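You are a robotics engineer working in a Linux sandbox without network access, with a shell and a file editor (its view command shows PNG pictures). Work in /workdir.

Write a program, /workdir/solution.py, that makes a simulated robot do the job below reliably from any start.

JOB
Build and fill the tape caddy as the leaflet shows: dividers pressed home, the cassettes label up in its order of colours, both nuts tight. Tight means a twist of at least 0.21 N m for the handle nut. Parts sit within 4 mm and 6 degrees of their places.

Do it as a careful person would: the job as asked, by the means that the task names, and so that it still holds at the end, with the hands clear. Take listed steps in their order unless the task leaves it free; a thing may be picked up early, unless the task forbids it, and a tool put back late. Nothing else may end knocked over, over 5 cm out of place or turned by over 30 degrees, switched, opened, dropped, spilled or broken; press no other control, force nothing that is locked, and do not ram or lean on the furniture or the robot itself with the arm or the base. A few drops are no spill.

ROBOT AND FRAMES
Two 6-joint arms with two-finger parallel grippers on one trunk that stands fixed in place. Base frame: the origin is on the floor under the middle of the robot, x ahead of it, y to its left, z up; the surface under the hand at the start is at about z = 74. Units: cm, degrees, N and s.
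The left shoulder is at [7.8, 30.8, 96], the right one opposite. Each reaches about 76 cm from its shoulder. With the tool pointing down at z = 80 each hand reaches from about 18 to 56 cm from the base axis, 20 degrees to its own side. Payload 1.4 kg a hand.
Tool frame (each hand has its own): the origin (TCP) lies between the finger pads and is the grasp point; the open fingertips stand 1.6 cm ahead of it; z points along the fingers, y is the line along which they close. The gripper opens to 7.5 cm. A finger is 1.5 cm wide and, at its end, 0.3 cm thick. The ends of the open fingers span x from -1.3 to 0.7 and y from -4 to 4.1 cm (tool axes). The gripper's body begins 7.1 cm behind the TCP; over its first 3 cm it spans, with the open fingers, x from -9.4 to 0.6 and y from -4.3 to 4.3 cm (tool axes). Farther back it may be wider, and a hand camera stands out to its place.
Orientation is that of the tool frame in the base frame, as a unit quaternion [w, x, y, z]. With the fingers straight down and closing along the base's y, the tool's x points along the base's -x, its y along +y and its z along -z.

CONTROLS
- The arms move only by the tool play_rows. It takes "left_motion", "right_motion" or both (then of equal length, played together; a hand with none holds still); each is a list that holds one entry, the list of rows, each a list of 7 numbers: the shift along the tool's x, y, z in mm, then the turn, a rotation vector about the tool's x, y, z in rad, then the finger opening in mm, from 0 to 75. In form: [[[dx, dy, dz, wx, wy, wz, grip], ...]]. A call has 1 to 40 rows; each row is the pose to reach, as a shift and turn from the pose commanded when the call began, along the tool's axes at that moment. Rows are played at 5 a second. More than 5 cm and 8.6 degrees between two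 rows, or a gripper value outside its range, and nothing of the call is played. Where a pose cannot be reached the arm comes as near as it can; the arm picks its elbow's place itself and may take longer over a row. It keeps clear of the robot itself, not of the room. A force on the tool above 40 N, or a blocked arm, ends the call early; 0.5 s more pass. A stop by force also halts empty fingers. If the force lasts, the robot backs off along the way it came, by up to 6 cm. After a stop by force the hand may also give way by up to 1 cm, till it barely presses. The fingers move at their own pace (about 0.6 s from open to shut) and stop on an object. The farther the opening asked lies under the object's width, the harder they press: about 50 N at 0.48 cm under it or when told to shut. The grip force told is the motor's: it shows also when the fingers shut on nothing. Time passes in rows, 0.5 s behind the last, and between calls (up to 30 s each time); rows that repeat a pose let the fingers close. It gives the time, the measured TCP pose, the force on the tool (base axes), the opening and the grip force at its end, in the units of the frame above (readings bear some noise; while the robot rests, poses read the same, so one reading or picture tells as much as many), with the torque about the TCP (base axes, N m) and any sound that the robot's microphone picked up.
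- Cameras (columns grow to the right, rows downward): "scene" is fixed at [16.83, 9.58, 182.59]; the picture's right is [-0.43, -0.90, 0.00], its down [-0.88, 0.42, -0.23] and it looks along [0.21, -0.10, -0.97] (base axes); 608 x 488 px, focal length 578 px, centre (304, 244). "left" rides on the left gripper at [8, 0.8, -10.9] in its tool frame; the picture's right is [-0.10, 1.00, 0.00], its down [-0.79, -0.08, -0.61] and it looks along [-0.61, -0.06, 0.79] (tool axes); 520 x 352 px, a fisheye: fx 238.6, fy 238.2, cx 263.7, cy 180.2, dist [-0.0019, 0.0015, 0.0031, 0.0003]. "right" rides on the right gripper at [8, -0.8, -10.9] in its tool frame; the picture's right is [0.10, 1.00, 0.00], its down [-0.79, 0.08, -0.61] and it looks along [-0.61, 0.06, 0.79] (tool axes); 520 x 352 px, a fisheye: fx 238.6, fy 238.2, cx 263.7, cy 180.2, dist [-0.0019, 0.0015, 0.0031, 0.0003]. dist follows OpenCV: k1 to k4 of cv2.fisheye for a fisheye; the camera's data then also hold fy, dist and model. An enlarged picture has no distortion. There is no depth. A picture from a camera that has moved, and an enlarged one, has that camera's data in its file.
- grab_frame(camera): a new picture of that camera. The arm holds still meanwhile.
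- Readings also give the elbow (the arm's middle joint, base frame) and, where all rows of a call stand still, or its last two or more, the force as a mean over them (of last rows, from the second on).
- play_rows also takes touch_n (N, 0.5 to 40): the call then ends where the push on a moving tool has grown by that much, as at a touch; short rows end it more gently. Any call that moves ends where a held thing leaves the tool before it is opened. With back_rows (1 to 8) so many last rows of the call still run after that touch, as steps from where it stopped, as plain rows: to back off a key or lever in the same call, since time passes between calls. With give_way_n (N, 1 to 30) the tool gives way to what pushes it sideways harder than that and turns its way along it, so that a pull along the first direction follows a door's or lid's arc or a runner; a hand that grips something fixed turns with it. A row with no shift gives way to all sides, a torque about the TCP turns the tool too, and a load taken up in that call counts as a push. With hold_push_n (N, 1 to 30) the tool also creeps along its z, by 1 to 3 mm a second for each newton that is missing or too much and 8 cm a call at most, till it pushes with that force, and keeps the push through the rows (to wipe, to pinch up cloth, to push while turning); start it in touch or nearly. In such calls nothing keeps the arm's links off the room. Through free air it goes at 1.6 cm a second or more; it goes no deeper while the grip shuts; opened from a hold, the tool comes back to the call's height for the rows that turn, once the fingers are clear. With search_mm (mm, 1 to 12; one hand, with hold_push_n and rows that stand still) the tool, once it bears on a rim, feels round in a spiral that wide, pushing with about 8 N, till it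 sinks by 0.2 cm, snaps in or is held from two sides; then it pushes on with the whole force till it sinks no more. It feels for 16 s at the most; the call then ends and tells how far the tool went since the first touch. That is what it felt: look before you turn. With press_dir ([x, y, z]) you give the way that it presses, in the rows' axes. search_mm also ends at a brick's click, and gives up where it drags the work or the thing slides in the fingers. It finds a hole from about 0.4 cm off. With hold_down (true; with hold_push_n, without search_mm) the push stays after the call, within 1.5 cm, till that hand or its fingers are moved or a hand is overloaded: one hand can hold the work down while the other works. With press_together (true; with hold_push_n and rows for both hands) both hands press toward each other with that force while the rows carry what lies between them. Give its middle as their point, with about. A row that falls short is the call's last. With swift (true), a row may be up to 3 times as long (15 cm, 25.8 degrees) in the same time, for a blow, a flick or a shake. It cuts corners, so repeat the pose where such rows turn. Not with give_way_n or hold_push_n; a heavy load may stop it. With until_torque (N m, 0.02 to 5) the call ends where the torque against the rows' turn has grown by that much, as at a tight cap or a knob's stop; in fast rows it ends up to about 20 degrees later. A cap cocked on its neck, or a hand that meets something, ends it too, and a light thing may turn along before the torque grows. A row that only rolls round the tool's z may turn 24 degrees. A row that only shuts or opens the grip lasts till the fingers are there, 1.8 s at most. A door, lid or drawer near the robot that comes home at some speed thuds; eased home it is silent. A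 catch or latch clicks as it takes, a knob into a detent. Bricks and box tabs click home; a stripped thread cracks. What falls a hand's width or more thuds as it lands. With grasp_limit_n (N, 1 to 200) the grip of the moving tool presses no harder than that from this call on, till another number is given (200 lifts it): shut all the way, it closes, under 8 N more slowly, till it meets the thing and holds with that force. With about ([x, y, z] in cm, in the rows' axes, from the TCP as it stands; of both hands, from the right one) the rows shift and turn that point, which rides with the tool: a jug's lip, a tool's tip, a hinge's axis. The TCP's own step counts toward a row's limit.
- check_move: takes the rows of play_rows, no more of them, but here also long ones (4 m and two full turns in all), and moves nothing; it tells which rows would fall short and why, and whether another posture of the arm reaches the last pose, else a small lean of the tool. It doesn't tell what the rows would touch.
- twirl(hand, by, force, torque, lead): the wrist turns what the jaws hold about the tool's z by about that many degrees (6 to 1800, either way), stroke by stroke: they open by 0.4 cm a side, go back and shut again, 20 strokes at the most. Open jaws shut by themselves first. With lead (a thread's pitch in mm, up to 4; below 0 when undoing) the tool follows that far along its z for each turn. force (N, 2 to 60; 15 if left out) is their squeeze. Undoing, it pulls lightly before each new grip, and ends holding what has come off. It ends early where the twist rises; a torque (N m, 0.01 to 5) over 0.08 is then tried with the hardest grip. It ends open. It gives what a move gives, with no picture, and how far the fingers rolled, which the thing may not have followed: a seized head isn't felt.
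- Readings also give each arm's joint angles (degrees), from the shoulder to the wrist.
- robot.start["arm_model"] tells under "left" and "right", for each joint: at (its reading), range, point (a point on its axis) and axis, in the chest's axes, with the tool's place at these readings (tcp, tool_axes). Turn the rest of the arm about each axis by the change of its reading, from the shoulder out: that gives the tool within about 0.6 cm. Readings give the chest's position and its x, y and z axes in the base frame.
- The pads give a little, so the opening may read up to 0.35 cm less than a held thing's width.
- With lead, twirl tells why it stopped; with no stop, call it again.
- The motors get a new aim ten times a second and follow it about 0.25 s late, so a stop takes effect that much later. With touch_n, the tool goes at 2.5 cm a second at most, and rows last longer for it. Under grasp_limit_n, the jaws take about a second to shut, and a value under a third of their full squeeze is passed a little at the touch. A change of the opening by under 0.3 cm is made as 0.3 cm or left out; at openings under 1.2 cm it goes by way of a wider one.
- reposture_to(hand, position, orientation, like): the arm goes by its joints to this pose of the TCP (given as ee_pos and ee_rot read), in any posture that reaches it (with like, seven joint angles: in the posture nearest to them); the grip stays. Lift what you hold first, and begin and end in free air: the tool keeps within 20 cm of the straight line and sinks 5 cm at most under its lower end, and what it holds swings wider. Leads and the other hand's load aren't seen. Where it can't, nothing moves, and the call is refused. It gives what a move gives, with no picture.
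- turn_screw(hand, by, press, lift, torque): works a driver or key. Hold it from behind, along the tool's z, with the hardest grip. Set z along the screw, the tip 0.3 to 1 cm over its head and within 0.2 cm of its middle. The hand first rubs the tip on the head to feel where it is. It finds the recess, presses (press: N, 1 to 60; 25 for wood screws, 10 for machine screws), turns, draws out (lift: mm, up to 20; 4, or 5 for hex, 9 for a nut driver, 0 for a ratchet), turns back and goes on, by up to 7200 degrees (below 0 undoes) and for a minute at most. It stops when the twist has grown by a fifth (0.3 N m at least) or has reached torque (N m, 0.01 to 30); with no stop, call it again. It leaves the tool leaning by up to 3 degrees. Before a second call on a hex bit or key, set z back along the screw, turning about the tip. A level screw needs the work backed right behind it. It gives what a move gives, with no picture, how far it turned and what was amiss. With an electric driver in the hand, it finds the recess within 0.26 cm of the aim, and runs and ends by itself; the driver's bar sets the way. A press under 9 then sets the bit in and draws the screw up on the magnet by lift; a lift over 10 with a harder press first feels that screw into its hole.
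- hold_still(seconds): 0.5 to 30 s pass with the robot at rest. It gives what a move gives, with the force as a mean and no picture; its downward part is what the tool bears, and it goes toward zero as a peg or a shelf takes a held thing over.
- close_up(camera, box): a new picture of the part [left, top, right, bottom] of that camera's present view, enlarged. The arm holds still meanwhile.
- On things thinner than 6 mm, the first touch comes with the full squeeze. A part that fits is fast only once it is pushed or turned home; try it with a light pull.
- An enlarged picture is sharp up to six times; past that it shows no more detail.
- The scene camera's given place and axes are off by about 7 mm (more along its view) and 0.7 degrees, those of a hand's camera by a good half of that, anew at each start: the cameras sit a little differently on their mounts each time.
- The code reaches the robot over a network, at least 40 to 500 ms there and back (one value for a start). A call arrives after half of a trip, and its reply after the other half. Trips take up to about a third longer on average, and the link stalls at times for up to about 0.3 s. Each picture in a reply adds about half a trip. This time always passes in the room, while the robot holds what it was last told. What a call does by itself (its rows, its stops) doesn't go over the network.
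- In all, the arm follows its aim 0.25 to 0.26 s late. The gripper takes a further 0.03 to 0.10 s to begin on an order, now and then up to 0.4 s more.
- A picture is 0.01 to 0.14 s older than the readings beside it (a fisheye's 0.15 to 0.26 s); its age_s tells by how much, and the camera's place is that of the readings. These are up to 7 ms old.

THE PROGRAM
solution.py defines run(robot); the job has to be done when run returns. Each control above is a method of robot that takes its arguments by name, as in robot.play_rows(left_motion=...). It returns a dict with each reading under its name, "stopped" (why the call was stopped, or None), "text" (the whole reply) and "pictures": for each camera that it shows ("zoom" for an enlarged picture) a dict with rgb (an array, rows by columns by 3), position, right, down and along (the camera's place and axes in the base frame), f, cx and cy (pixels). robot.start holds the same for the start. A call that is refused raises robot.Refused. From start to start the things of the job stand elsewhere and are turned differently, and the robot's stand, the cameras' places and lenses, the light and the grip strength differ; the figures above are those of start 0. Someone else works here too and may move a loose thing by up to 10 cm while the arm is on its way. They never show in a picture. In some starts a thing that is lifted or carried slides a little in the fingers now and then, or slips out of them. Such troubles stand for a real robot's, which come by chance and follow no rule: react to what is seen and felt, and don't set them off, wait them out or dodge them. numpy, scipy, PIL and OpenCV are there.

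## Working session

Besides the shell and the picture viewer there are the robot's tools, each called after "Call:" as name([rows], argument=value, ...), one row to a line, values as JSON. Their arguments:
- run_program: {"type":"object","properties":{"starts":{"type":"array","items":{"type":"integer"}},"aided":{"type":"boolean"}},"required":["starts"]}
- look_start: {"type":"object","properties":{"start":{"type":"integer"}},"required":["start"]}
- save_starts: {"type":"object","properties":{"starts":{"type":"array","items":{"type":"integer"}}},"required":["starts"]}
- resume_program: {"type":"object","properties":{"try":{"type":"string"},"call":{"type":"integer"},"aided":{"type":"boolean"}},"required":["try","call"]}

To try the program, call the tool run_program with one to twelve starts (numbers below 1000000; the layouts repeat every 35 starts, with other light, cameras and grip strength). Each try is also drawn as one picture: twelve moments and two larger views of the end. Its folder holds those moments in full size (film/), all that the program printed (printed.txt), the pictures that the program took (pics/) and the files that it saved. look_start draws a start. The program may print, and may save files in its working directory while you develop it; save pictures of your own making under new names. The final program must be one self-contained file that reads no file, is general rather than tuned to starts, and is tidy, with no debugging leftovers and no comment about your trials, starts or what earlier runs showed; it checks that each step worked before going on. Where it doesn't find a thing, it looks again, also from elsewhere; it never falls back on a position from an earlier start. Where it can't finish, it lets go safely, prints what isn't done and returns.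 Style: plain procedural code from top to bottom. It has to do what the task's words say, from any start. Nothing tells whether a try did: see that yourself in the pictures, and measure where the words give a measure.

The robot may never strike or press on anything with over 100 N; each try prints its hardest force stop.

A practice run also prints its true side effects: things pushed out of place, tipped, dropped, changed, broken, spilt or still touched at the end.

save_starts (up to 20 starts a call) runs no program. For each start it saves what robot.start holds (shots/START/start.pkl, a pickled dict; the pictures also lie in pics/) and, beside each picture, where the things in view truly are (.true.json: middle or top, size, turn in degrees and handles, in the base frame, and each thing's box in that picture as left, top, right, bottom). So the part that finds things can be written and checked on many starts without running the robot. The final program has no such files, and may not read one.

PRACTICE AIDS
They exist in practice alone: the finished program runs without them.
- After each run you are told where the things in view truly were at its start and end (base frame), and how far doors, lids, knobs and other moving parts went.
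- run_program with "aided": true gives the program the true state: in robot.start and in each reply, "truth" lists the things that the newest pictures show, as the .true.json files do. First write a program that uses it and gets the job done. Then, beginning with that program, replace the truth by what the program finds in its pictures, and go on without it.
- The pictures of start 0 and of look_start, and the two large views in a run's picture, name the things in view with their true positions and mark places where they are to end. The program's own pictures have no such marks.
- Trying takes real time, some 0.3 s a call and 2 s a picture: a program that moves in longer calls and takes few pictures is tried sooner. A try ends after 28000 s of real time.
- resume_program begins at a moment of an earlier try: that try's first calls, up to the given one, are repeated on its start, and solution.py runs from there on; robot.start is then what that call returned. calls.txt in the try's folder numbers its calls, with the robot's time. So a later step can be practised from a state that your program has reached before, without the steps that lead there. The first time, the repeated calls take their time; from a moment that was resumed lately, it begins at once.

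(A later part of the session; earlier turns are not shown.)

```bash
cd /workdir && cat src/plan.py src/goal.py src/state.py
```

```text
# ---------------------------------------------------------------- choosing grasps and regrasps

PAD = np.array([(x, 0, z, 0) for z in np.arange(1.45, -1.6, -0.3)
                for x in np.arange(0.45, -0.7 - 0.85 * (1.6 - z), -0.3)])
PICK_PATH = [shift(h * UP) for h in (0, 1.5, 3.5)]


@lru_cache(None)
def grasps(kind):
    """Tool poses in a part's frame, with the width to grip and a cost for each."""
    half, found, angles = np.array(SIZE[kind]) / 2, [], np.arange(72) * 5 * DEG
    palm = np.array([(x, 0, -5.6, 0) for x in range(-9, 2)])
    for i in ([1] if kind in ROUND else np.flatnonzero(half < 3.5)):
        plane = [(i + 1) % 3, (i + 2) % 3]
        face = dict(nut=np.array([0.5, 0.7]), bottle=np.array([1.5, 0.7])).get(kind, half[plane])
        spots = [np.linspace(-1, 1, min(2 * int(h / 1.6) + 3, 9)) * (h - min(0.9, 0.5 * h)) for h in face]
        spots = dict(nut=[(0, 0.15, 0.3, 0.5, -0.15, -0.3, -0.45, -0.62), (-0.4, -0.2, 0, 0.2, 0.4)],
                     bottle=[(-0.8, 0, 0.7), (0,)]).get(kind, spots)
        for sign in ((1,) if kind in ROUND else (1, -1)):
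            R = np.zeros((72, 3, 3))
            R[:, i, 1], R[:, plane, 2] = sign, np.column_stack([np.cos(angles), np.sin(angles)])
            R[:, :, 0] = np.cross(R[:, :, 1], R[:, :, 2])
            for centre in np.stack(np.meshgrid(*spots), -1).reshape(-1, 2) @ np.eye(3)[plane]:
                T = pose(R, centre - R[:, :, 2])
                pads = place_balls(T, PAD)[..., :3]
                inside = (np.abs(pads[..., plane]) < face).all(-1)
                area = 0.09 * inside.sum(1)
                middle = (pads * inside[..., None]).sum(1) / np.maximum(inside.sum(1), 1)[:, None]
                cost = 0.35 / np.maximum(area, 0.3) + 0.03 * np.linalg.norm(middle, axis=1) + 0.25 * (area > 5)
                cost += 0.6 * (half[i] > 3.2) + (1.5 * np.abs(middle[:, 0]) if kind in ROUND else 0)
                ok = (area > 0.55) & (box_gap(place_balls(T, palm)[..., :3], np.eye(4), half).min(1) > 0.3)
                if kind == "nut":
                    ok, T = ok & (centre[2] * R[:, 2, 2] <= 0), up(0.25) @ T
                found += [(g, 2 * half[i], c) for g, c in zip(T[ok], cost[ok])]
    return tuple(np.array(v) for v in zip(*found))


def opening_for(kind, width):
    return np.minimum(width + (0.9 if kind == "cassette" else 1.4), 7.5)


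@lru_cache(None)
def rests(kind):
    """The ways a part may be put down on the table: its pose, a cost for how easily it tips or rolls, and the grasps
    that keep the fingers level and the gripper off the table."""
    half, G, found = np.array(SIZE[kind]) / 2, grasps(kind)[0], []
    turns = [(0, 0, 0), (0, 90, 0), (0, -90, 0), (180, 0, 0), (90, 0, 0), (-90, 0, 0)]
    for R in [rot(np.radians(turn)) for turn in turns[:dict(bottle=3, nut=4).get(kind, 6)]]:
        extent = np.abs(R) @ half
        T = pose(R, UP * (TABLE + extent[2]))
        ok = (np.abs((T @ G)[:, 2, 1]) < 0.1) & ((T @ G)[:, 2, 2] < 0.1)
        ok[ok] = clearance(place_balls(T @ G[ok], hand_balls("left", 3.0)), []) > 0.17
        if extent[2] / extent[:2].min() < 6.5:
            found.append((T, 0.04 * extent[2] / extent[:2].min() + 0.4 * (kind in ROUND and abs(R[2, 2]) < 0.5), ok))
    return found


def reach_cost(hand, T, path):
    """A cost for tool poses from the room in the arm's joints along a path; infinite where there is none."""
    room = np.min([solve(hand, step @ T)[1] for step in path], 0)
    cost = 0.5 * np.clip(1 - room / 16, 0, 1) ** 2 + 0.15 * (1 + T[..., 2, 2]) + 0.6 * (room < 4)
    return np.where(room > 1.5, cost, np.inf)


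def crowd_cost(hand, T, opening, path, boxes):
    """A cost for tool poses from how near the gripper and the arm come to other things along a path."""
    gap = np.full(len(T), 1.5)
    for step in path:
        for width in np.unique(opening):
            some = np.flatnonzero((opening == width) & (gap > 0.17))
            there = step @ T[some]
            balls = [place_balls(there, hand_balls(hand, width)), arm_balls(hand, solve(hand, there)[0])[..., :5, :]]
            gap[some] = np.minimum(gap[some], clearance(np.concatenate(balls, -2), boxes, 1.5))
    return np.where(gap > 0.17, 0.25 * (1 - gap / 1.5) + 0.06 / np.maximum(gap, 0.1), np.inf)


def can_pick(name, boxes):
    """Whether either hand could pick a part up from between these boxes."""
    kind = THING[name]["kind"]
    G, width, _ = grasps(kind)
    for turn in range(0, 360, 15 if kind in ROUND else 360):
        T = where(name) @ spin(turn * DEG) @ G
        for hand in HANDS:
            some = (np.abs(T[:, 2, 1]) < 0.5) & (T[:, 2, 2] < 0.25) & (reach_cost(hand, T, PICK_PATH[::2]) < 0.7)
            if np.any(crowd_cost(hand, T[some], opening_for(kind, width[some]), PICK_PATH, boxes) < 0.45):
                return True
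    return False


def free_spots(kind, boxes, count):
    """Places on the table, spread out, with the most room round them."""
    x, y = np.meshgrid(np.arange(24, 62, 1.5), np.arange(-48, 48, 1.5))
    P = np.column_stack([x.ravel(), y.ravel(), np.full(x.size, TABLE + 0.5)])
    room = np.min([box_gap(P, T, half) for T, half in boxes], 0)
    near, far = np.sort([np.hypot(*(P - ARM[hand]["foot"])[:, :2].T) for hand in HANDS], 0)
    need = min(max(SIZE[kind][:2]) / 2, 5)
    score = np.minimum(room, 11) - 0.4 * np.maximum(near - 42, 0) - 0.04 * np.maximum(far - 48, 0)
    score[(room < need + 1.5) | (table_margin(P) < need + 2)] = -np.inf
    spots = []
    for k in range(count):
        best = np.argmax(score - 0.5 * np.maximum(far - 48, 0) * (k % 3 == 1))
        if np.isfinite(score[best]):
            spots.append(P[best] * [1, 1, 0])
            score -= 6 * np.exp(-np.sum((P - P[best]) ** 2, 1) / 7.0 ** 2)
            score[best] = -np.inf
    return spots


def table_poses(kind, boxes, count):
    """Poses in which a part could be put down: (pose, cost, usable grasps, number of the place)."""
    found = []
    for spot in free_spots(kind, boxes, count):
        near = [(T, half) for T, half in boxes if box_gap(spot + TABLE * UP, T, half) < max(SIZE[kind]) + 2]
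        for rest, toll, usable in rests(kind):
            T = shift(spot) @ spin(np.arange(0, 360, 20) * DEG) @ rest
            P = place_balls(T, part_balls(kind))[..., :3]
            room = np.min([table_margin(P).min(1)] + [box_gap(P, *block).min(1) for block in near], 0)
            found += [(t, toll, usable, len(found) + k * (kind not in ROUND or abs(rest[2, 2]) < 0.5))
                      for k, t in enumerate(T[room > 1.3])]
    return found


def plan_transfer(name, goals, path, liking=None, without=(), spots=9, whim=0.0):
    """The cheapest chain of picks and puts that brings a part to one of the goal poses, where the hand follows
    the path. Gives a list of steps (hand, pose picked at, grasp, width, pose put at)."""
    kind, holder = THING[name]["kind"], PARENT[name]
    boxes, (G, width, own) = obstacles([name, *without]), grasps(kind)
    own = own + whim * RANDOM.random(len(own))
    starts = [where(name) @ spin(a * DEG) for a in range(0, 360, 15 if kind in ROUND else 360)]
    if holder in HANDS:
        G, width, own = np.r_[G, [inv(VALUE[name])]], np.r_[width, THING[name]["width"]], np.r_[own, 0]
        starts = starts[:1]
    places, n = starts + list(goals), len(G)
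    ends, group = len(places), [0] * len(starts) + [1] * len(goals)

    def costs(T, some, steps):
        return np.concatenate([reach_cost(hand, T @ G[some], steps) + own[some] + 0.5 for hand in HANDS], -1)

    def check(k, columns, row):
        """Add to a place's costs what its surroundings ask."""
        for h, hand in enumerate(HANDS):
            some = np.flatnonzero((columns // n == h) & np.isfinite(row))
            g, at_goal = columns[some] % n, group[k] == 1
            row[some] += crowd_cost(hand, places[k] @ G[g], opening_for(kind, width[g]),
                                    path if at_goal else PICK_PATH, boxes)
            row[some] += liking(places[k], G[g]) if liking and at_goal else 0

    def cheapest(M):
        at, stages, best = np.where(np.equal(group, 0), 0.0, np.inf), [], (np.inf, [])
        for _ in range(4):
            picked = (at[:, None] + M).min(0)
            placed = (picked + M).min(1)
            stages.append((at, picked, placed))
            k = np.argmin(np.where(np.equal(group, 1), placed, np.inf))
            if group[k] == 1 and placed[k] < best[0]:
                best = (placed[k], [])
                for step in range(len(stages) - 1, -1, -1):
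                    g = np.argmin(stages[step][1] + M[k])
                    source = np.argmin(stages[step][0] + M[:, g])
                    best[1].insert(0, (source, g, k))
                    k = np.argmin(np.where(np.equal(group, group[source]), stages[step - 1][2], np.inf))
            at = np.full(max(group) + 1, np.inf)
            np.minimum.at(at, group, placed)
            at[:2] = np.inf
            at = at[group]
            if at.min() + 1.4 > best[0]:
                break
        return best

    columns, M = np.arange(2 * n), np.full((ends, 2 * n), np.inf, np.float32)
    for k, T in enumerate(places):
        some = np.flatnonzero((np.abs((T @ G)[:, 2, 1]) < 0.5) & ((T @ G)[:, 2, 2] < 0.25))
        if k == 0 and holder in HANDS:
            M[0, HANDS.index(holder) * n + n - 1] = 0
            continue
        if group[k] and not spots:
            some = some[np.isfinite(M[:len(starts)].min(0).reshape(2, n).min(0)[some])]
        M[k, np.r_[some, some + n]] = costs(T, some, path if group[k] else PICK_PATH[::2])
        check(k, columns, M[k])
    total, chain = cheapest(M)
    first, last = M[:len(starts)].min(0), M[len(starts):].min(0)
    if total > 3.4 and spots and np.isfinite(first.min() + last.min()):
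        staged, rng = table_poses(kind, boxes, spots), np.random.default_rng(0)
        usable = {id(u): np.r_[u, True][:n] for _, _, u, _ in staged}
        wanted = np.zeros(n, bool)
        for u in usable.values():
            for cost in (*first.reshape(2, n), *last.reshape(2, n), own):
                order = np.argsort(np.where(u, cost + 0.4 * rng.random(n), np.inf))[:22]
                wanted[order[np.isfinite(cost[order])]] = True
        some = np.flatnonzero(wanted | (first.reshape(2, n).min(0) == 0))
        columns = np.r_[some, some + n]
        M = np.vstack([M[:, columns], np.full((len(staged), len(columns)), np.inf, np.float32)])
        places, group = places + [p[0] for p in staged], group + [2 + p[3] for p in staged]
        for key, u in usable.items():
            rows, inner = np.flatnonzero([id(p[2]) == key for p in staged]), np.flatnonzero(u[some])
            T = np.array(places)[ends + rows, None]
            cost = costs(T, some[inner], PICK_PATH[::2]) + staged[rows[0]][1] + 0.15
            cost[np.tile((np.abs((T @ G[some[inner]])[..., 2, 1]) > 0.35), 2)] = np.inf
            M[np.ix_(ends + rows, np.r_[inner, inner + len(some)])] = cost
        checked = set(range(ends))
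        while True:
            total, chain = cheapest(M)
            doubtful = {k for step in chain for k in step[::2]} - checked
            if not doubtful:
                break
            for k in doubtful:
                check(k, columns, M[k])
            checked |= doubtful
            if len(checked) > ends + 250:
                M[[k not in checked for k in range(len(M))]] = np.inf
    log("COST", total)
    return [(HANDS[columns[g] // n], places[a], G[columns[g] % n], width[columns[g] % n], places[b])
            for a, g, b in chain]


# ---------------------------------------------------------------- where the parts belong

SEATS_AT = dict(divider=[MIDDLE + PITCH * (k - 2.5) for k in range(6)], upright=RODS, handle=[MIDDLE], nut=RODS,
                cassette=[MIDDLE + PITCH * (k - 3) for k in range(7)], bottle=[RECESS])
SEAT = dict(divider=PLATE + 1.9, upright=PLATE + 5.25, cassette=PLATE + 3.45, handle=PLATE + 11.3,
            nut=ROD_TOP + 0.17, bottle=4.42)
ENTRY = dict(divider=1.1, upright=13.4, cassette=3.8, handle=2.9, nut=0.6, bottle=1.2)
HOVER = dict(divider=4.5, upright=15.0, cassette=8.0, handle=4.5, nut=2.6, bottle=4.0)


def loose_parts():
    return [name for name in THING if PARENT[name] is None and name not in FIXTURES]


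def fitting_path(kind, seat):
    """The moves, from its seat, that a part makes on its way in."""
    path = [up(h) for h in np.unique([0, ENTRY[kind] / 2, ENTRY[kind] + 0.4, HOVER[kind]])]
    return path + [about(seat[:3, 3], -a * DEG) for a in (35, 70) if kind == "nut"]


def plan_fitting(name, x, without=(), whim=0.0):
    """Plan how to bring a part to its seat at x along the base. There is no plan while a loose part lies there."""
    kind = THING[name]["kind"]
    seat = where("base") @ shift([x, 0, SEAT[kind]])
    in_way = [block for n in loose_parts() if n not in (name, *without) for block in blocks_of(n)]
    if clearance(place_balls(np.array(fitting_path(kind, seat)) @ seat, part_balls(kind)), in_way).min() < -0.1:
        return []
    goals = [seat @ spin(a * DEG) for a in range(0, 360, 15 if kind in ROUND else 180)]
    goals += [T @ FLIP for T in goals if kind == "handle"]

    def liking(T, G):
        """Hold a part by its thin sides, and one that must be pressed home where the push goes through it."""
        across = np.abs(G[:, 1 if kind == "handle" else 0, 1]) < 0.9
        return 2.0 * across * (kind not in ROUND) + 1.5 * (1 + (T @ G)[:, 2, 2]) * (1 if kind == "divider" else 0.3)

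    return plan_transfer(name, goals, fitting_path(kind, seat), liking, without, whim=whim)


# ---------------------------------------------------------------- the filter: calibration and poses

VALUE, BLOCK, PARENT, THING, LAST_SEEN = {}, {}, {}, {}, {}
FILTER = {"cov": np.zeros((0, 0))}


def variances(cm, degrees):
    return np.diag(np.r_[np.broadcast_to(cm, 3), np.broadcast_to(degrees, 3) * DEG] ** 2)


def set_block(name, value, cov, parent=None):
    """Start or restart six states of the filter: a pose in its parent's frame, or one number for each joint."""
    if name not in BLOCK:
        BLOCK[name] = slice(len(FILTER["cov"]), len(FILTER["cov"]) + 6)
        FILTER["cov"] = np.pad(FILTER["cov"], (0, 6))
    own, P = BLOCK[name], FILTER["cov"]
    P[own, :] = P[:, own] = 0
    P[own, own] = cov
    VALUE[name], PARENT[name] = value, parent


def loosen(name, cov):
    FILTER["cov"][BLOCK[name], BLOCK[name]] += cov


def level_cov(T, cm, degrees, lean=0.03):
    """The uncertainty, in its own axes, of a thing that rests on a level surface."""
    A = adjoint(pose(T[:3, :3].T, 0 * UP))
    return A @ variances([cm, cm, 0.1 * lean], [lean, lean, degrees]) @ A.T


PLAY = np.array([0.08, 0.06, 0.06, 0.15, 0.12, 0.2]) * DEG
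STRETCH = variances([1.4, 0.7, 0.5], [0.4, 0.5, 1.0])


def start_filter(start):
    load_arms(start)
    set_block("scene camera", camera_pose(start["pictures"]["scene"]), variances([0.6, 0.6, 1.0], 0.6))
    for hand in HANDS:
        a, tool = ARM[hand], read_pose(start, hand)
        a.update(mount=inv(tool) @ camera_pose(start["pictures"][hand]), lens=start["pictures"][hand], command=tool,
                 joints=inverse(hand, tool)[0], gap=start[hand + "_finger_gap"], grip=75.0, held=None,
                 adrift=False, leaning=False, claims=[], force=np.zeros(3), unrest=[2.0])
        set_block(hand + " foot", shift(a["foot"]), variances(0.7, [0.6, 0.9, 0.2]))
        set_block(hand + " zero", np.zeros(6), variances(np.array([0.8, 0.8, 0.8]) * DEG, 2.2))
        set_block(hand + " sag", np.array([0, 0.04, 0.02, 0.55, 0.7, 0.5]) * DEG,
                  variances(np.array([0.01, 0.05, 0.08]) * DEG, [0.3, 0.3, 0.5]))
        set_block(hand + " play", np.zeros(6), np.diag(PLAY ** 2))
        set_block(hand + " stretch", np.zeros(6), STRETCH)
        set_block(hand + " camera", a["mount"], variances(0.3, 0.35), hand)


def stretch(hand, q):
    """How near the elbow is to straight, from 0 to 1. The error of the arm's readings changes with this."""
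    return np.maximum(1 - (q[..., 2] - ARM[hand]["bend"]) / (48 * DEG), 0) ** 1.5


def note_joints(hand, q):
    """Take in new joint readings. What was known of a joint's play fades as the joint moves."""
    keep = np.exp(-np.abs(q - ARM[hand]["joints"]) / (3 * DEG))
    own, P = BLOCK[hand + " play"], FILTER["cov"]
    P[own, :] *= keep[:, None]
    P[:, own] *= keep
    P[own, own] += np.diag(PLAY ** 2 * (1 - keep ** 2))
    VALUE[hand + " play"] = VALUE[hand + " play"] * keep
    loosen(hand + " stretch", 0.1 * abs(stretch(hand, q) - stretch(hand, ARM[hand]["joints"])) * STRETCH)
    ARM[hand]["joints"] = q


def foot_error(hand, stretched=0.0):
    """The shift and turn of a whole arm against its readings."""
    d = np.multiply.outer(stretched, VALUE[hand + " stretch"])
    R = Rotation.from_rotvec(d[..., 3:].reshape(-1, 3)).as_matrix().reshape(d.shape[:-1] + (3, 3))
    return VALUE[hand + " foot"] @ pose(R, d[..., :3]) @ shift(-ARM[hand]["foot"])


def joint_error(hand, q):
    return VALUE[hand + " zero"] + VALUE[hand + " sag"] * gravity_torques(hand, q) + VALUE[hand + " play"]


def frame(name):
    """The true pose of a hand, a camera or a thing, and how it moves with the filter's states."""
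    if name is None:
        return np.eye(4), np.zeros((6, len(FILTER["cov"])))
    if name not in HANDS:
        T, J = frame(PARENT[name])
        T = T @ VALUE[name]
        J[:, BLOCK[name]] += adjoint(T)
        return T, J
    q, J = ARM[name]["joints"], frame(None)[1]
    T, points, axes = forward(name, q + joint_error(name, q))
    error = foot_error(name, stretch(name, q))
    screws = adjoint(error) @ np.vstack([np.cross(points, axes).T, axes.T])
    J[:, BLOCK[name + " zero"]] = J[:, BLOCK[name + " play"]] = screws
    J[:, BLOCK[name + " sag"]] = screws * gravity_torques(name, q)
    J[:, BLOCK[name + " foot"]] = adjoint(VALUE[name + " foot"])
    J[:, BLOCK[name + " stretch"]] = adjoint(VALUE[name + " foot"]) * stretch(name, q)
    return error @ T, J


def where(name):
    if name in HANDS:
        return frame(name)[0]
    return VALUE[name] if PARENT[name] is None else where(PARENT[name]) @ VALUE[name]


def relative(a, b):
    """The pose of b as seen from a, its rates with the filter's states and its covariance in b's axes."""
    (Ta, Ja), (Tb, Jb) = frame(a), frame(b)
    H = adjoint(inv(Tb)) @ (Jb - Ja)
    return inv(Ta) @ Tb, H, H @ FILTER["cov"] @ H.T


def update_filter(H, before, change, after):
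    """A measurement has changed a relative pose by change, and its covariance from before to after."""
    gain = np.linalg.solve(before, H @ FILTER["cov"]).T
    P = FILTER["cov"] - gain @ (before - after) @ gain.T
    FILTER["cov"] = (P + P.T) / 2
    step = gain @ change
    for name, own in BLOCK.items():
        VALUE[name] = moved(VALUE[name], step[own]) if VALUE[name].ndim == 2 else VALUE[name] + step[own]


def solve(hand, T):
    """Rough joint readings that bring the true tool to the poses T, and the room left to the limits."""
    zero = VALUE[hand + " zero"]
    q, room = map(np.array, inverse(hand, inv(foot_error(hand)) @ T, zero))
    far = (stretch(hand, q) > 0) & (room > -10)
    for _ in range(3 * far.any()):
        q[far], room[far] = inverse(hand, inv(foot_error(hand, stretch(hand, q[far]))) @ T[far], zero)
    return q, room


def solve_exactly(hand, T):
    q = solve(hand, T)[0] + VALUE[hand + " zero"]
    return q - joint_error(hand, q - joint_error(hand, q))


def turn_block(name, F):
    """Give a thing other axes, turned by F, without changing what is known of it."""
    A, own, P = adjoint(inv(F)), BLOCK[name], FILTER["cov"]
    VALUE[name] = VALUE[name] @ F
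    P[own, :] = A @ P[own, :]
    P[:, own] = P[:, own] @ A.T


def tie(name, to, noise):
    """Make a new thing's error follow that of the frame it was found from, but for the noise."""
    _, H, cov = relative(to, name)
    P, gain = FILTER["cov"], np.zeros(H.T.shape)
    gain[BLOCK[name]] = np.linalg.solve(cov + noise, H @ P).T[BLOCK[name]]
    A = np.eye(len(P)) - gain @ H
    FILTER["cov"] = A @ P @ A.T + gain @ noise @ gain.T


def attach(name, parent):
    """From now on a thing rides with this hand or thing (None: it stays where it is)."""
    T, H, cov = relative(parent, name)
    own, P = BLOCK[name], FILTER["cov"]
    cross = H @ P
    P[own, :], P[:, own] = cross, cross.T
    P[own, own] = cov
    VALUE[name], PARENT[name] = T, parent


def observe(a, b, T, noise):
    """Tell the filter that b lies at T as seen from a, with this covariance in b's axes."""
    T0, H, cov = relative(a, b)
    gain = cov @ np.linalg.inv(cov + noise)
    update_filter(H, cov, gain @ offset(T0, T), cov - gain @ cov)
```

```bash
cd /workdir && cat src/look.py
```

```text
# ---------------------------------------------------------------- looking

def log(*words):
    pass


def keep(*words):
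    pass


def dump(*words):
    pass


def checkpoint(*words):
    pass


def adopt(pic, camera):
    """Tie a new picture to the filter; a hand camera's place tells that arm's joint readings."""
    if camera in HANDS:
        note_joints(camera, inverse(camera, camera_pose(pic) @ inv(ARM[camera]["mount"]))[0])
    return dict(pic, camera=camera)


def surroundings(pic, without=()):
    """All known solids near a picture's field of view, in the camera's frame."""
    view = inv(where(pic["camera"] + " camera"))
    pic["up"] = view[:3, 2]
    solids = [pair for hand in HANDS for pair in arm_solids(hand, hand != pic["camera"])]
    for name, thing in THING.items():
        if name not in without:
            solids += spread_out(thing["shape"], where(name))
    h, w = pic["rgb"].shape[:2]
    corners = rays(pic, np.array([[0, 0], [w, 0], [0, h], [w, h]], float))
    axis = unit(corners.mean(0))
    opening = np.arccos((corners @ axis).min())
    near = []
    for T, s in solids:
        T = view @ T
        dist = np.linalg.norm(T[:3, 3])
        if dist < s["reach"] or np.arccos(T[:3, 3] @ axis / dist) < opening + np.arcsin(s["reach"] / dist) + 0.1:
            near.append((T, s))
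    return near


def picture_noise(name, T):
    """What one picture cannot tell about a thing's pose: mostly its distance, and more so for a small thing."""
    size = 2 * THING[name]["shape"][0]["reach"]
    sight = inv(T)[:3, 3]
    cov = variances(0.008, 0.03 + 1.2 / size)
    cov[:3, :3] += np.outer(sight, sight) * (0.015 / size) ** 2
    return cov


def riders(name):
    return [n for n in THING if PARENT[n] == name]


def fit_thing(pic, name, extra=None):
    """Match a thing in a picture near where the filter expects it, without yet believing the result.
    With extra uncertainty, what rides on the thing is matched along with it."""
    T0, H, cov = relative(pic["camera"] + " camera", name)
    cov, family = cov + picture_noise(name, T0), [] if extra is None else riders(name)
    before, others = cov if extra is None else cov + extra, surroundings(pic, [name] + family)
    shape = THING[name]["shape"] + [dict(s, T=T) for n in family for T, s in spread_out(THING[n]["shape"], VALUE[n])]
    T, after, share, count = match(pic, T0, before, lambda T, step: edge_samples(pic, T, shape, others, step))
    change = offset(T0, T)
    return dict(H=H, before=before, after=after, change=change, share=share, count=count, extra=extra,
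                surprise=change @ np.linalg.solve(cov, change))


def believe(fit):
    update_filter(fit["H"], fit["before"], fit["change"], fit["after"])


def corners_of(name):
    thing = THING[name]
    signs = np.array(np.meshgrid([-1, 1], [-1, 1], [-1, 1])).reshape(3, -1).T
    return apply(where(name), np.vstack([apply(T, signs * half) for T, half in thing["blocks"]]))


def snapshot(camera, points=None, border=8):
    """A new picture: the camera's whole view, or an enlarged one of the part that holds the points."""
    robot = LINK["robot"]
    if points is not None:
        lens = ARM[camera]["lens"] if camera in HANDS else ROOM["lens"]
        h, w = lens["rgb"].shape[:2]
        P = apply(inv(where(camera + " camera")), points)
        uv = project(lens, P[P[:, 2] > 1])
        if len(uv):
            low, high = np.clip(uv.min(0) - border, 0, [w, h]), np.clip(uv.max(0) + border, 0, [w, h])
            middle, half = (low + high) / 2, np.maximum((high - low) / 2, w / 13)
            frame_box = np.clip(np.r_[middle - half, middle + half], 0, [w, h, w, h]).astype(int)
            if (high - low).min() > 4 and half.max() < (150 if camera in HANDS else 280):
                return adopt(robot.close_up(camera=camera, box=frame_box.tolist())["pictures"]["zoom"], camera)
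    return adopt(robot.grab_frame(camera=camera)["pictures"][camera], camera)


FINGER_OUTER = [(0.6, y, z) for y, z in ((4.18, 0.6), (4.29, 0), (4.43, -0.8),
                                         (4.69, -1.6), (5.11, -2.6), (5.94, -4.6))]
FINGER_INNER = [(x, 3.75, z) for x, z in ((-4.33, -3.8), (-3.72, -3), (-3.07, -2), (-2.44, -1), (-1.85, 0))]
FINGER_TIP = [(0.6, 3.86, 1.54), (0.6, 3.88, 1.54)]


def calibrate_mount(hand, pics):
    """Find where the camera sits from the open fingers' outline in the mean of several pictures."""
    pic = {key: pics[0][key] for key in ("f", "fy", "cx", "cy", "dist")}
    pic["rgb"] = np.mean([p["rgb"] for p in pics], 0)
    X, tangent, edge = [], [], []
    for s in (-1, 1):
        for chain in (FINGER_OUTER, FINGER_INNER, FINGER_TIP):
            for a, b in zip(np.array(chain) * [1, s, 1], np.array(chain[1:]) * [1, s, 1]):
                X += [a + (b - a) * k for k in (0.17, 0.5, 0.83)]
                tangent += [s * unit(b - a)] * 3
                edge += [len(edge)] * 3

    def sample(T, _):
        P = apply(T, X)
        along = unit(project(pic, apply(T, np.array(X) + 0.01 * np.array(tangent))) - project(pic, P))
        return dict(X=np.array(X), across=along[:, ::-1] * [1, -1], change=np.full((len(X), 3), 3 ** -0.5),
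                    known=np.ones(len(X), bool), edge=np.array(edge), dist=np.linalg.norm(P, axis=1))

    T0, H, cov = relative(hand + " camera", hand)
    cov = cov + variances(0.04, 0.6)
    T, after, share, _ = match(pic, T0, cov, sample)
    log("mount", hand, share, T[:3, 3], T0[:3, 3])
    if share > 0.6:
        update_filter(H, cov, offset(T0, T), after)
    return share > 0.6


def share_seen(hand, C, points, hidden=()):
    """The share of the points that the hand's camera would see from the pose C."""
    mount, held = VALUE[hand + " camera"], ARM[hand]["held"]
    own = spread_out(hand_shape(round(ARM[hand]["grip"] / 10 if held is None else ARM[hand]["gap"], 1)), inv(mount))
    own += spread_out(THING[held]["shape"][:1], inv(mount) @ VALUE[held]) if held else []
    solids = arm_solids(other(hand)) + [pair for name, thing in THING.items() if name not in (*hidden, held)
                                        for pair in spread_out(thing["shape"][:1], where(name))]
    P = apply(inv(C), points)
    seen = in_view(ARM[hand]["lens"], project(ARM[hand]["lens"], P), 12) & (cast(0 * UP, unit(P), own)[1] < 0)
    return np.mean(seen & (cast(C[:3, 3], unit(points - C[:3, 3]), solids)[0] > np.linalg.norm(P, axis=1) - 0.4))


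def find_view(hand, points, distances, liking=None, hidden=(), slopes=(28, 85)):
    """A posture from which the hand's camera sees the points well, or None. liking(sight) adds a cost."""
    rng, n = RANDOM, 5000
    target = (points.min(0) + points.max(0)) / 2
    az, slope = rng.uniform(0, 2 * np.pi, n), rng.uniform(*slopes, n) * DEG
    sight = -np.column_stack([np.cos(slope) * np.cos(az), np.cos(slope) * np.sin(az), np.sin(slope)])
    right = unit(np.cross(sight, rng.standard_normal((n, 3))))
    aim = Rotation.from_rotvec(np.column_stack([rng.uniform(-24, -8, n), rng.uniform(-10, 10, n), np.zeros(n)]) * DEG)
    C = pose(np.stack([right, np.cross(sight, right), sight], -1) @ aim.as_matrix(),
             target - sight * rng.uniform(*distances, (n, 1)))
    q, room = solve(hand, C @ inv(VALUE[hand + " camera"]))
    cost = travel(ARM[hand]["joints"], q) / 60 + (liking(sight) if liking else 0) + 0.1 * np.maximum(12 - room, 0)
    order = np.flatnonzero(room > 4)
    order = order[np.argsort(cost[order])][:400]
    order = order[posture_gap(hand, q[order], obstacles()) > 2.5] if len(order) else order
    best = (np.inf, None)
    for k in order[:50]:
        if cost[k] > best[0]:
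            break
        seen = share_seen(hand, C[k], points, hidden)
        if cost[k] + 6 * (1 - seen) < best[0] and seen > 0.3:
            best = (cost[k] + 6 * (1 - seen), q[k])
    return best[1]


def take_view(hand, points, distances, **options):
    """Bring a hand's camera to where it sees the points; the other arm makes way if need be. Tells whether it did."""
    for retry in (False, True):
        if not retry or park(other(hand)):
            q = find_view(hand, points, distances, **options)
            if q is not None and reach(hand, q):
                return True
    return False


# Where on an end face its mark lies, and two places beside the mark.
MARKED = dict(divider=(DOWEL, 1.0, 2.55), upright=(DOWEL, 1.0, 2.55), cassette=(2.7, 3.9, 4.7))


def read_ends(pic, name):
    """Find which face of a divider or an upright has the dowel holes, and make that its bottom, or which face of
    a cassette has the label, and make that its top. A clearer view overrules an earlier one."""
    kind = THING[name]["kind"]
    if kind not in MARKED or PARENT[name] == "base":
        return
    T, solids, labelled = relative(pic["camera"] + " camera", name)[0], surroundings(pic, [name]), kind == "cassette"
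    for side in (-1, 1):
        P = apply(T, [[(dx, s * y + dy, side * SIZE[kind][2] / 2) for dx in (-0.1, 0, 0.1) for dy in (-0.1, 0, 0.1)]
                      for y in MARKED[kind] for s in (-1, 1)])
        dist, uv = np.linalg.norm(P, axis=-1), project(pic, P)
        facing = -side * unit(P[0, 4]) @ T[:3, 2]
        seen = in_view(pic, uv[:, 4], 4) & (cast(0 * UP, unit(P[:, 4]), solids)[0] > dist[:, 4] - 0.3)
        if facing < 0.5 or facing * pic["f"] / dist.mean() < 10:
            continue
        rgb = pick_pixels(smooth(pic, 0.8), uv).mean(1)
        light = 1 / (rgb.min(1) + 10) if labelled else rgb.sum(1)
        ratios = [2 * light[k] / (light[k + 2] + light[k + 4]) for k in (0, 1) if seen[k::2].all()]
        marked = bool(ratios) and max(ratios) < 0.75
        plain = bool(ratios) and min(ratios) > 0.92
        if plain and labelled:
            plain = likeness(pick_pixels(tones(pic), uv[seen]), name).mean() > 0.3
        clarity = facing * len(ratios) * (1.5 if marked else plain)
        log("holes", name, side, facing, np.array(ratios), marked, plain, THING[name].get("oriented"))
        if clarity > THING[name].get("oriented", 0.7):
            if marked == ((side > 0) != labelled):
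                log("FLIP", name)
                turn_block(name, FLIP)
            THING[name]["oriented"] = min(clarity, 1.4)
            return


def read_nut(pic, name):
    """Turn a nut's pose over if the picture shows its collar on the other side."""
    plain = fit_thing(pic, name)
    if PARENT[name] != "base" and plain["share"] < 0.75 and plain["count"] > 35:
        shares = []
        for _ in range(2):
            shares.append(fit_thing(pic, name, slack(name, 0.4, 4))["share"])
            turn_block(name, FLIP)
        log("nut sides", name, np.array(shares))
        if shares[1] > max(shares[0] + 0.15, 0.65):
            log("FLIP", name)
            turn_block(name, FLIP)


def slack(name, cm, degrees):
    """The covariance, in its own axes, with which a thing may have slid in the fingers or on the table."""
    if PARENT[name] not in HANDS:
        return level_cov(where(name), cm, degrees)
    A = adjoint(inv(VALUE[name]))
    return A @ variances([cm, 0.02 * cm, cm], [0.1 * degrees, degrees, 0.1 * degrees]) @ A.T


def vanished(pic, name):
    """Whether the bare table shows where a thing should be."""
    P = apply(relative(pic["camera"] + " camera", name)[0], skin(THING[name]["kind"])[0])
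    P = P + 0.25 * (P.mean(0) - P)
    uv, depth = project(pic, P), cast(0 * UP, unit(P), surroundings(pic, [name]))[0]
    seen = (P[:, 2] > 2) & in_view(pic, uv, 4) & (depth > np.linalg.norm(P, axis=1))
    return seen.mean() > 0.4 and np.mean(likeness(pick_pixels(tones(pic), uv[seen]), "table") > 0.5) > 0.4


def leap(A, B):
    """How far apart two poses of a held part lie, whichever way up; from 1 on it is more than a slight slide."""
    return min(np.abs(offset(T, B) / np.repeat([0.7, 0.08], 3)).max() for T in (A, A @ FLIP))


def credible(pic, name, fit):
    """Whether a match from a wider search is to be believed. That a held part has left both its last pose and the
    one in which it was gripped takes a clear view from a hand."""
    fair, clear = fit["share"] > 0.6 and fit["count"] > 15, (fit["share"] - 0.76) * fit["count"] > 6.5
    if PARENT[name] not in HANDS:
        return fair
    slight = any(leap(T, moved(VALUE[name], fit["change"])) < 1 for T in (VALUE[name], THING[name]["gripped"]))
    return pic["camera"] in HANDS and (clear or fair and slight)


def track(pic, name):
    """Update a thing from a picture, searching wider if it isn't quite where it was expected.
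    Gives True if it was found, False if it is not there and None if the picture can't tell."""
    fit = near = fit_thing(pic, name)
    good = 0.68 if name in FIXTURES else 0.78
    if fit["count"] < 12:
        return False if vanished(pic, name) else None
    for cm, degrees in ((0.4, 4), (1.3, 12)):
        strained = fit["surprise"] > 30 and fit["extra"] is None
        if (fit["share"] < good or strained) and PARENT[name] != "base":
            wider = fit_thing(pic, name, slack(name, cm, degrees))
            gain = (wider["share"] - 0.3) * wider["count"] - (fit["share"] - 0.3) * fit["count"]
            if credible(pic, name, wider) and gain > (-1 if strained else 5 + 0.1 * fit["count"]):
                fit = wider
    log("track", pic["camera"], name, "share", fit["share"], fit["count"], "surprise", fit["surprise"],
        fit["change"] * [1, 1, 1, 57, 57, 57], "" if fit["extra"] is None else "WIDE")
    jumped = fit["extra"] is not None and fit["surprise"] > 150
    plain = fit["count"] > 27 and (pic["camera"] in HANDS or THING[name].get("in sight"))
    if name in FIXTURES and (jumped or plain and fit["share"] < 0.55):
        return False
    if fit["share"] < 0.5:
        return False if plain and fit["share"] < 0.4 or vanished(pic, name) else None
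    if pic["camera"] == "scene":
        THING[name]["in sight"] = True
    if name in FIXTURES and fit["surprise"] < 20 and near["surprise"] < 30 and near["share"] > 0.5:
        fit = near
    if fit["extra"] is not None:
        loosen(name, fit["extra"])
    believe(fit)
    return True


def look(camera, names, points=None, border=10, neighbours=False, ends=False):
    """Take a picture of the things and update them, and if asked all others in it. Gives track's verdicts."""
    pic = snapshot(camera, np.vstack([corners_of(name) for name in names]) if points is None else points, border)
    dump(pic, names)
    for name in names:
        if ends and THING[name]["kind"] == "nut":
            read_nut(pic, name)
    verdicts = {name: track(pic, name) for name in names}
    view = inv(where(camera + " camera"))
    for name in [n for n in THING if neighbours and n not in names and n != "leaflet"]:
        P = apply(view, where(name)[:3, 3])
        if P[2] > 3 and np.linalg.norm(P) < 42 and in_view(pic, project(pic, P), 5):
            verdicts[name] = track(pic, name)
    for name in verdicts:
        if ends and verdicts[name]:
            read_ends(pic, name)
    keep(pic, list(verdicts))
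    return verdicts
```

```bash
cd /workdir && cat src/act.py src/devjob.py src/exp15.py src/exp17.py; cat ok.sh ev.sh rng.sh
```

```text
# ---------------------------------------------------------------- picking up and putting down

SQUEEZE = dict(divider=200, upright=200, handle=200, cassette=20, nut=30, bottle=12, base=30)
STIFFNESS = np.array([4.0, 3.6, 3.6, 0.23, 0.25, 0.2]) / DEG


def feel(hand):
    """What the arm reads now, to be compared with later readings."""
    return np.clip(ARM[hand]["force"][2], -3, 3) / 2, min(lag(hand), 0.4)


def touching(hand, free=(0.0, 0.0), more=0.0):
    """Whether the arm bears on something, by a force beyond what the joints' friction shows in free air."""
    pushed = ARM[hand]["force"][2] > free[0] + max(3.5, 3 * np.median(ARM[hand]["unrest"])) + more
    return lag(hand) > free[1] + (0.05 if pushed else 0.9) or ARM[hand]["leaning"]


def levers(hand, q, point):
    """The joints' torques, in N m, for each newton along x, y and z at a point given in the tool frame."""
    T, points, axes = forward(hand, q)
    return np.cross(axes, (apply(T, point) - points) / 100)


def bent(hand):
    """How far the load bends the arm upward, which its motors don't read."""
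    lever = levers(hand, ARM[hand]["joints"], 0 * UP)[:, 2]
    return 100 * lever @ (VALUE[hand + " sag"] * lever) * max(ARM[hand]["force"][2] - 1.5, 0)


def push(hand, rest, point, force):
    """Command the soft joints beyond a posture so that a point of the tool pushes straight down with a force."""
    low, high = ARM[hand]["range"].T + np.array([[0.02], [-0.02]])
    T = forward(hand, np.clip(rest - force * levers(hand, rest, point)[:, 2] / STIFFNESS, low, high))[0]
    return play(hand, line(ARM[hand]["command"], T, 0.4, 2 * DEG) + [T])


def settle(hand, goal, points, tolerance):
    """Correct the tool's pose till points that ride with it are this near to their places."""
    for _ in range(7):
        miss = np.linalg.norm((apply(where(hand), points) - apply(goal, points)) * [1, 1, 0.3], axis=1).max()
        if miss < tolerance or np.linalg.norm(ARM[hand]["force"]) > 14 or np.linalg.norm(trail(hand)) > 1.4:
            break
        nudge(hand, goal, gain=1.0 if miss > 0.3 else 0.75)
        tolerance *= 1.12
    log("settled", _, miss, ARM[hand]["force"])


def sink(hand, depth, step=0.5, aim=None):
    """Move the command straight down, whatever the tool meets, and sideways halfway to over the pose aimed at."""
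    T, command = where(hand), ARM[hand]["command"]
    over = T if aim is None else moved(T, 0.5 * offset(T, up(T[2, 3] - aim[2, 3]) @ aim))
    goal = command @ inv(reading_for(hand, T)) @ reading_for(hand, up(-depth) @ over)
    return play(hand, line(command, goal, step) + [goal])


def workable(hand, T, path, name, opening):
    """Whether the arm can follow a path without the gripper or the arm touching other things."""
    there = np.array(path) @ T
    q, room = solve(hand, there)
    balls = [place_balls(there, hand_balls(hand, round(opening, 1))), arm_balls(hand, q)[..., :5, :]]
    return room.min() > 0.3 and clearance(np.concatenate(balls, -2), obstacles([name])).min() > 0.03


def hover_height(hand, T, least):
    """The lowest height over a tool pose at which the hand is in free air, or the freest within reach."""
    heights = least + np.arange(0, 7, 0.75)
    room = solve(hand, up(heights) @ T)[1]
    gap = clearance(place_balls(up(heights) @ T, carried_balls(hand)), obstacles(), 1.5)
    return heights[np.argmax(np.where(np.minimum.accumulate(room) > 0.5, gap, -9))]


def forget(name):
    """A thing isn't where it was thought to be: from now on its place is unknown."""
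    log("LOST", name)
    LAST_SEEN[name] = THING[name].get("fell from", where(name))[:3, 3] * [1, 1, 0] + TABLE * UP
    if PARENT[name] in HANDS:
        ARM[PARENT[name]].update(held=None, grip=75.0)
    PARENT[name] = None
    ROOM["moved"].add(name)
    del THING[name]


def in_place(name):
    """Ask the scene camera whether the base or the rack still stands where it did, and note it if not."""
    if look("scene", [name], border=40)[name] is False or not THING[name].get("in sight"):
        log("SHIFTED", name)
        ROOM["moved"].add(name)
    return name not in ROOM["moved"]


def check_things(camera, names, **options):
    """Look, and forget the parts that are gone. Tells whether all things are still where they were."""
    gone = [name for name, verdict in look(camera, names, ends=True, **options).items()
            if verdict is False and PARENT[name] in (None, "rack")]
    shifted = [name for name in FIXTURES if any(name in (n, PARENT[n]) for n in gone) and not in_place(name)]
    lost = [name for name in gone if name not in FIXTURES and PARENT[name] not in shifted
            and (name in names or PARENT[name] is None)]
    for name in lost:
        forget(name)
    return not (lost or shifted)


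def check_table():
    """Whether all that is loose on the table still is where it was."""
    loose = [name for name in THING if PARENT[name] is None and name != "leaflet"]
    for name in loose:
        loosen(name, slack(name, 0.02, 0.1))
    return check_things("scene", loose)


def approach(hand, goal, also):
    """Go to a posture, but stop short of it to see whether anything was moved meanwhile."""
    return reach(hand, goal, also, 12) and check_table() and reach(hand, goal, also)


def check_hold(name):
    """Look how a part lies in the fingers now. Tells whether it is still there."""
    if not holding(name):
        forget(name)
        return False
    loosen(name, slack(name, 0.04, 0.5))
    look(PARENT[name], [name], ends=True)
    return True


def close_in(name, hand, G, opening):
    """Bring the tool down to the pose G in a thing's frame, checking on the way that the thing is still there.
    Tells whether it got there."""
    a = ARM[hand]
    a["grip"] = 10 * opening
    tips = np.array([(0, s * a["grip"] / 20, 1.5) for s in (-1, 1)])
    for short in (12, 0):
        T = where(name) @ G
        height = hover_height(hand, T, 2.0)
        if not reach(hand, solve_exactly(hand, up(height) @ T), [solve_exactly(hand, T)], short):
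            return False
        loosen(name, slack(name, 0.03, 0.3))
        if short and not check_table() or not check_things(hand, [name], neighbours=True, border=120 if short else 30):
            return False
        if np.abs(offset(T, where(name) @ G) / [1, 1, 1, 0.2, 0.2, 0.2]).max() > 1.2:
            return False
        if not workable(hand, where(name) @ G, PICK_PATH, name, a["grip"] / 10):
            log("not workable")
            return False
    settle(hand, up(height) @ where(name) @ G, tips, 0.2)
    for level in np.linspace(height, 0, int(height / 1.3) + 2)[1:]:
        nudge(hand, up(level) @ where(name) @ G)
        if touching(hand, more=3):
            log("BLOCKED on pick", level, lag(hand), a["force"])
            rise(hand, height)
            return False
    look(hand, [name])
    settle(hand, where(name) @ G, tips, 0.13)
    return True


def grip(name, hand, G, width, opening):
    """Shut the fingers on a thing. Tells whether they hold it."""
    if not close_in(name, hand, G, opening):
        return False
    set_grip(hand, 0, grasp_limit_n=SQUEEZE[kind_of(name)])
    log("gripped", name, ARM[hand]["gap"], width)
    if width - 0.4 < ARM[hand]["gap"] < width + 0.25:
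        return True
    set_grip(hand, opening)
    loosen(name, slack(name, 0.4, 6))
    rise(hand, hover_height(hand, where(hand), 2.0))
    return False


def pick(name, hand, start, G, width):
    """Grip a part and lift it. Tells whether that worked."""
    kind = THING[name]["kind"]
    turn_block(name, pose((inv(where(name)) @ start)[:3, :3], 0 * UP) if kind in ROUND else np.eye(4))
    if not grip(name, hand, G, width, opening_for(kind, width)):
        return False
    take_hold(name, hand, width)
    rise(hand, HOVER[kind] + 0.5 if kind == "cassette" or over_base(where(name)) else 3.5)
    return check_hold(name)


def take_hold(name, hand, width):
    """Tell the filter that the fingers have shut on a part, which lies flat and centred between them."""
    attach(name, hand)
    ARM[hand]["held"], THING[name]["width"] = name, width
    T = VALUE[name]
    A = adjoint(inv(T))
    loosen(name, A @ variances([0.03, 0.3, 0.03], [3, 0.6, 3]) @ A.T)
    axis = T[:3, np.argmax(np.abs(T[1, :3]))]
    T = pose(rot(np.cross(axis * np.sign(axis[1]), [0, 1, 0])), 0 * UP) @ T
    observe(hand, name, shift([0, -T[1, 3], 0]) @ T, A @ variances([5, 0.04, 5], [0.4, 30, 0.4]) @ A.T)
    THING[name]["gripped"] = VALUE[name]


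def let_go(name, parent, rest, noise):
    """Open the fingers; the part then rests at about this pose in its new parent's frame. Lifts the hand clear."""
    hand = PARENT[name]
    relax(hand)
    attach(name, parent)
    loosen(name, variances(0.1, 1.5))
    observe(parent, name, rest, noise)
    ARM[hand]["held"] = None
    set_grip(hand, opening_for(THING[name]["kind"], THING[name]["width"]))
    rise(hand, hover_height(hand, where(hand), 3.0) + 0.5)


def put(name, goal):
    """Set a held part down on the table. Tells whether that worked."""
    hand = PARENT[name]
    T = goal @ inv(VALUE[name])
    height = hover_height(hand, T, 2.5)
    there = approach(hand, solve_exactly(hand, up(height) @ T), [solve_exactly(hand, T)])
    if not check_hold(name) or not there:
        return False
    T, opening = goal @ inv(VALUE[name]), opening_for(kind_of(name), THING[name]["width"])
    lift = next((h for h in (0, 0.3, 0.6, 0.9) if workable(hand, up(h) @ T, PICK_PATH, name, opening)), None)
    if lift is None:
        log("not workable")
        return False
    nudge(hand, up(lift + 0.55) @ T, 1.0)
    settle(hand, up(lift + 0.55) @ T, apply(VALUE[name], part_balls(kind_of(name))[::5, :3]), 0.25)
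    free = feel(hand)
    for _ in range(7 + int(lift / 0.22)):
        sink(hand, 0.22, 0.15)
        log("put", where(name)[2, 3] - goal[2, 3], lag(hand), ARM[hand]["force"])
        if touching(hand, free) or where(name)[2, 3] < goal[2, 3] - 0.12:
            break
    let_go(name, None, goal, level_cov(goal, 5, 30))
    return check_things(hand, [name], border=30)


def lay_down(hand):
    """Lower what a hand holds till it touches, and let go of it there."""
    name, free = ARM[hand]["held"], feel(hand)
    for _ in range(80):
        if holding(name) and not touching(hand, free):
            sink(hand, 0.5)
    if name:
        let_go(name, None, where(name), variances(1.0, 10))

def rest_of_job():
    undone = DIVIDERS + UPRIGHTS + list(COLOURS) + ["handle"] + NUTS + ["bottle"]
    for names,seats,height in steps_for(ROOM['order']):
        done=[n for n in names if PARENT.get(n)=='base' and n in THING and not (n in NUTS and VALUE[n][2,3]>14.95)]
        seats=[x for x in seats if not any(abs(VALUE[n][0,3]-x)<1 for n in done)]
        todo=[n for n in names if n not in done]
        if todo and PARENT.get('handle')!='base': draw_base()
        if todo: make_room([name for name in undone if name not in names], height)
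        if EARLY: break
        left=do_step(todo,seats)
        undone = [name for name in undone if name in left or name not in names]
        if left: log('LEFT',left); print('LEFT',left); break
    clear_hands()
    checkpoint('end')
def run(robot):
    dev_begin(robot)
    try:
        if RESUME: restore(RESUME); take_in(robot.start) if 'left_ee_pos' in robot.start else 0
        else:
            start_filter(robot.start); ROOM['order']=survey()
            log('ORDER',ROOM['order'],'missing',[n for n in LOOSE if n not in THING]); checkpoint()
        if ROOM['order']: rest_of_job()
    except Exception: log('CRASH',traceback.format_exc()); print('CRASH'); checkpoint('crash')
RESUME=None
EARLY=False
EARLY=True

RESUME='/workdir/runs/036_start41/state0337.pkl'
_rest=rest_of_job
def rest_of_job():
    ROOM['order']=ROOM['order']
    log('FOUND',search(['divider 4']))
    done=[n for n in DIVIDERS if PARENT.get(n)=='base']
    do_step([n for n in DIVIDERS if n not in done][:0]+['divider 4','divider 3'],[x for x in SEATS_AT['divider'] if not any(abs(VALUE[n][0,3]-x)<1 for n in done)])
for d in "$@"; do echo "$d done=$(grep -c 'DONE' runs/$d/log.txt) snaps=$(grep 'FITTED divider' runs/$d/log.txt | awk '{printf $7}') twist=$(grep -B40 'DONE nut' runs/$d/log.txt | awk '/twist/{t=$5} /DONE nut/{printf t" "}') $(cat runs/$d/printed.txt | head -3)"; done
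for d in "$@"; do echo "== $d"; grep -E "SETBACK|BLOCKED|LOST|FAILED|LEFT|CRASH|ODD|ANCHOR|ADRIFT|NO ROUTE|SHIFTED|RELOCATE|confirm|ASIDE|SHUT|not workable|ORDER|STROKE|DRAG|HOOK|FLIP [^d]" runs/$d/log.txt | grep -v "'heard': 'snap'" | sed "s/; the commanded pose is now the measured one//; s/ORDER \['green', 'red', 'blue', 'yellow', 'purple', 'orange', 'black'\]/ORDER ok/" | cut -c1-150; done
#!/bin/bash
# rng.sh run from to [drop] [width]
awk -F'[][ ]' -v a=$2 -v b=$3 '$2>=a && $2<=b' /workdir/runs/$1/log.txt | grep -Ev "${4:-checkpoint}" | cut -c1-${5:-190}
```

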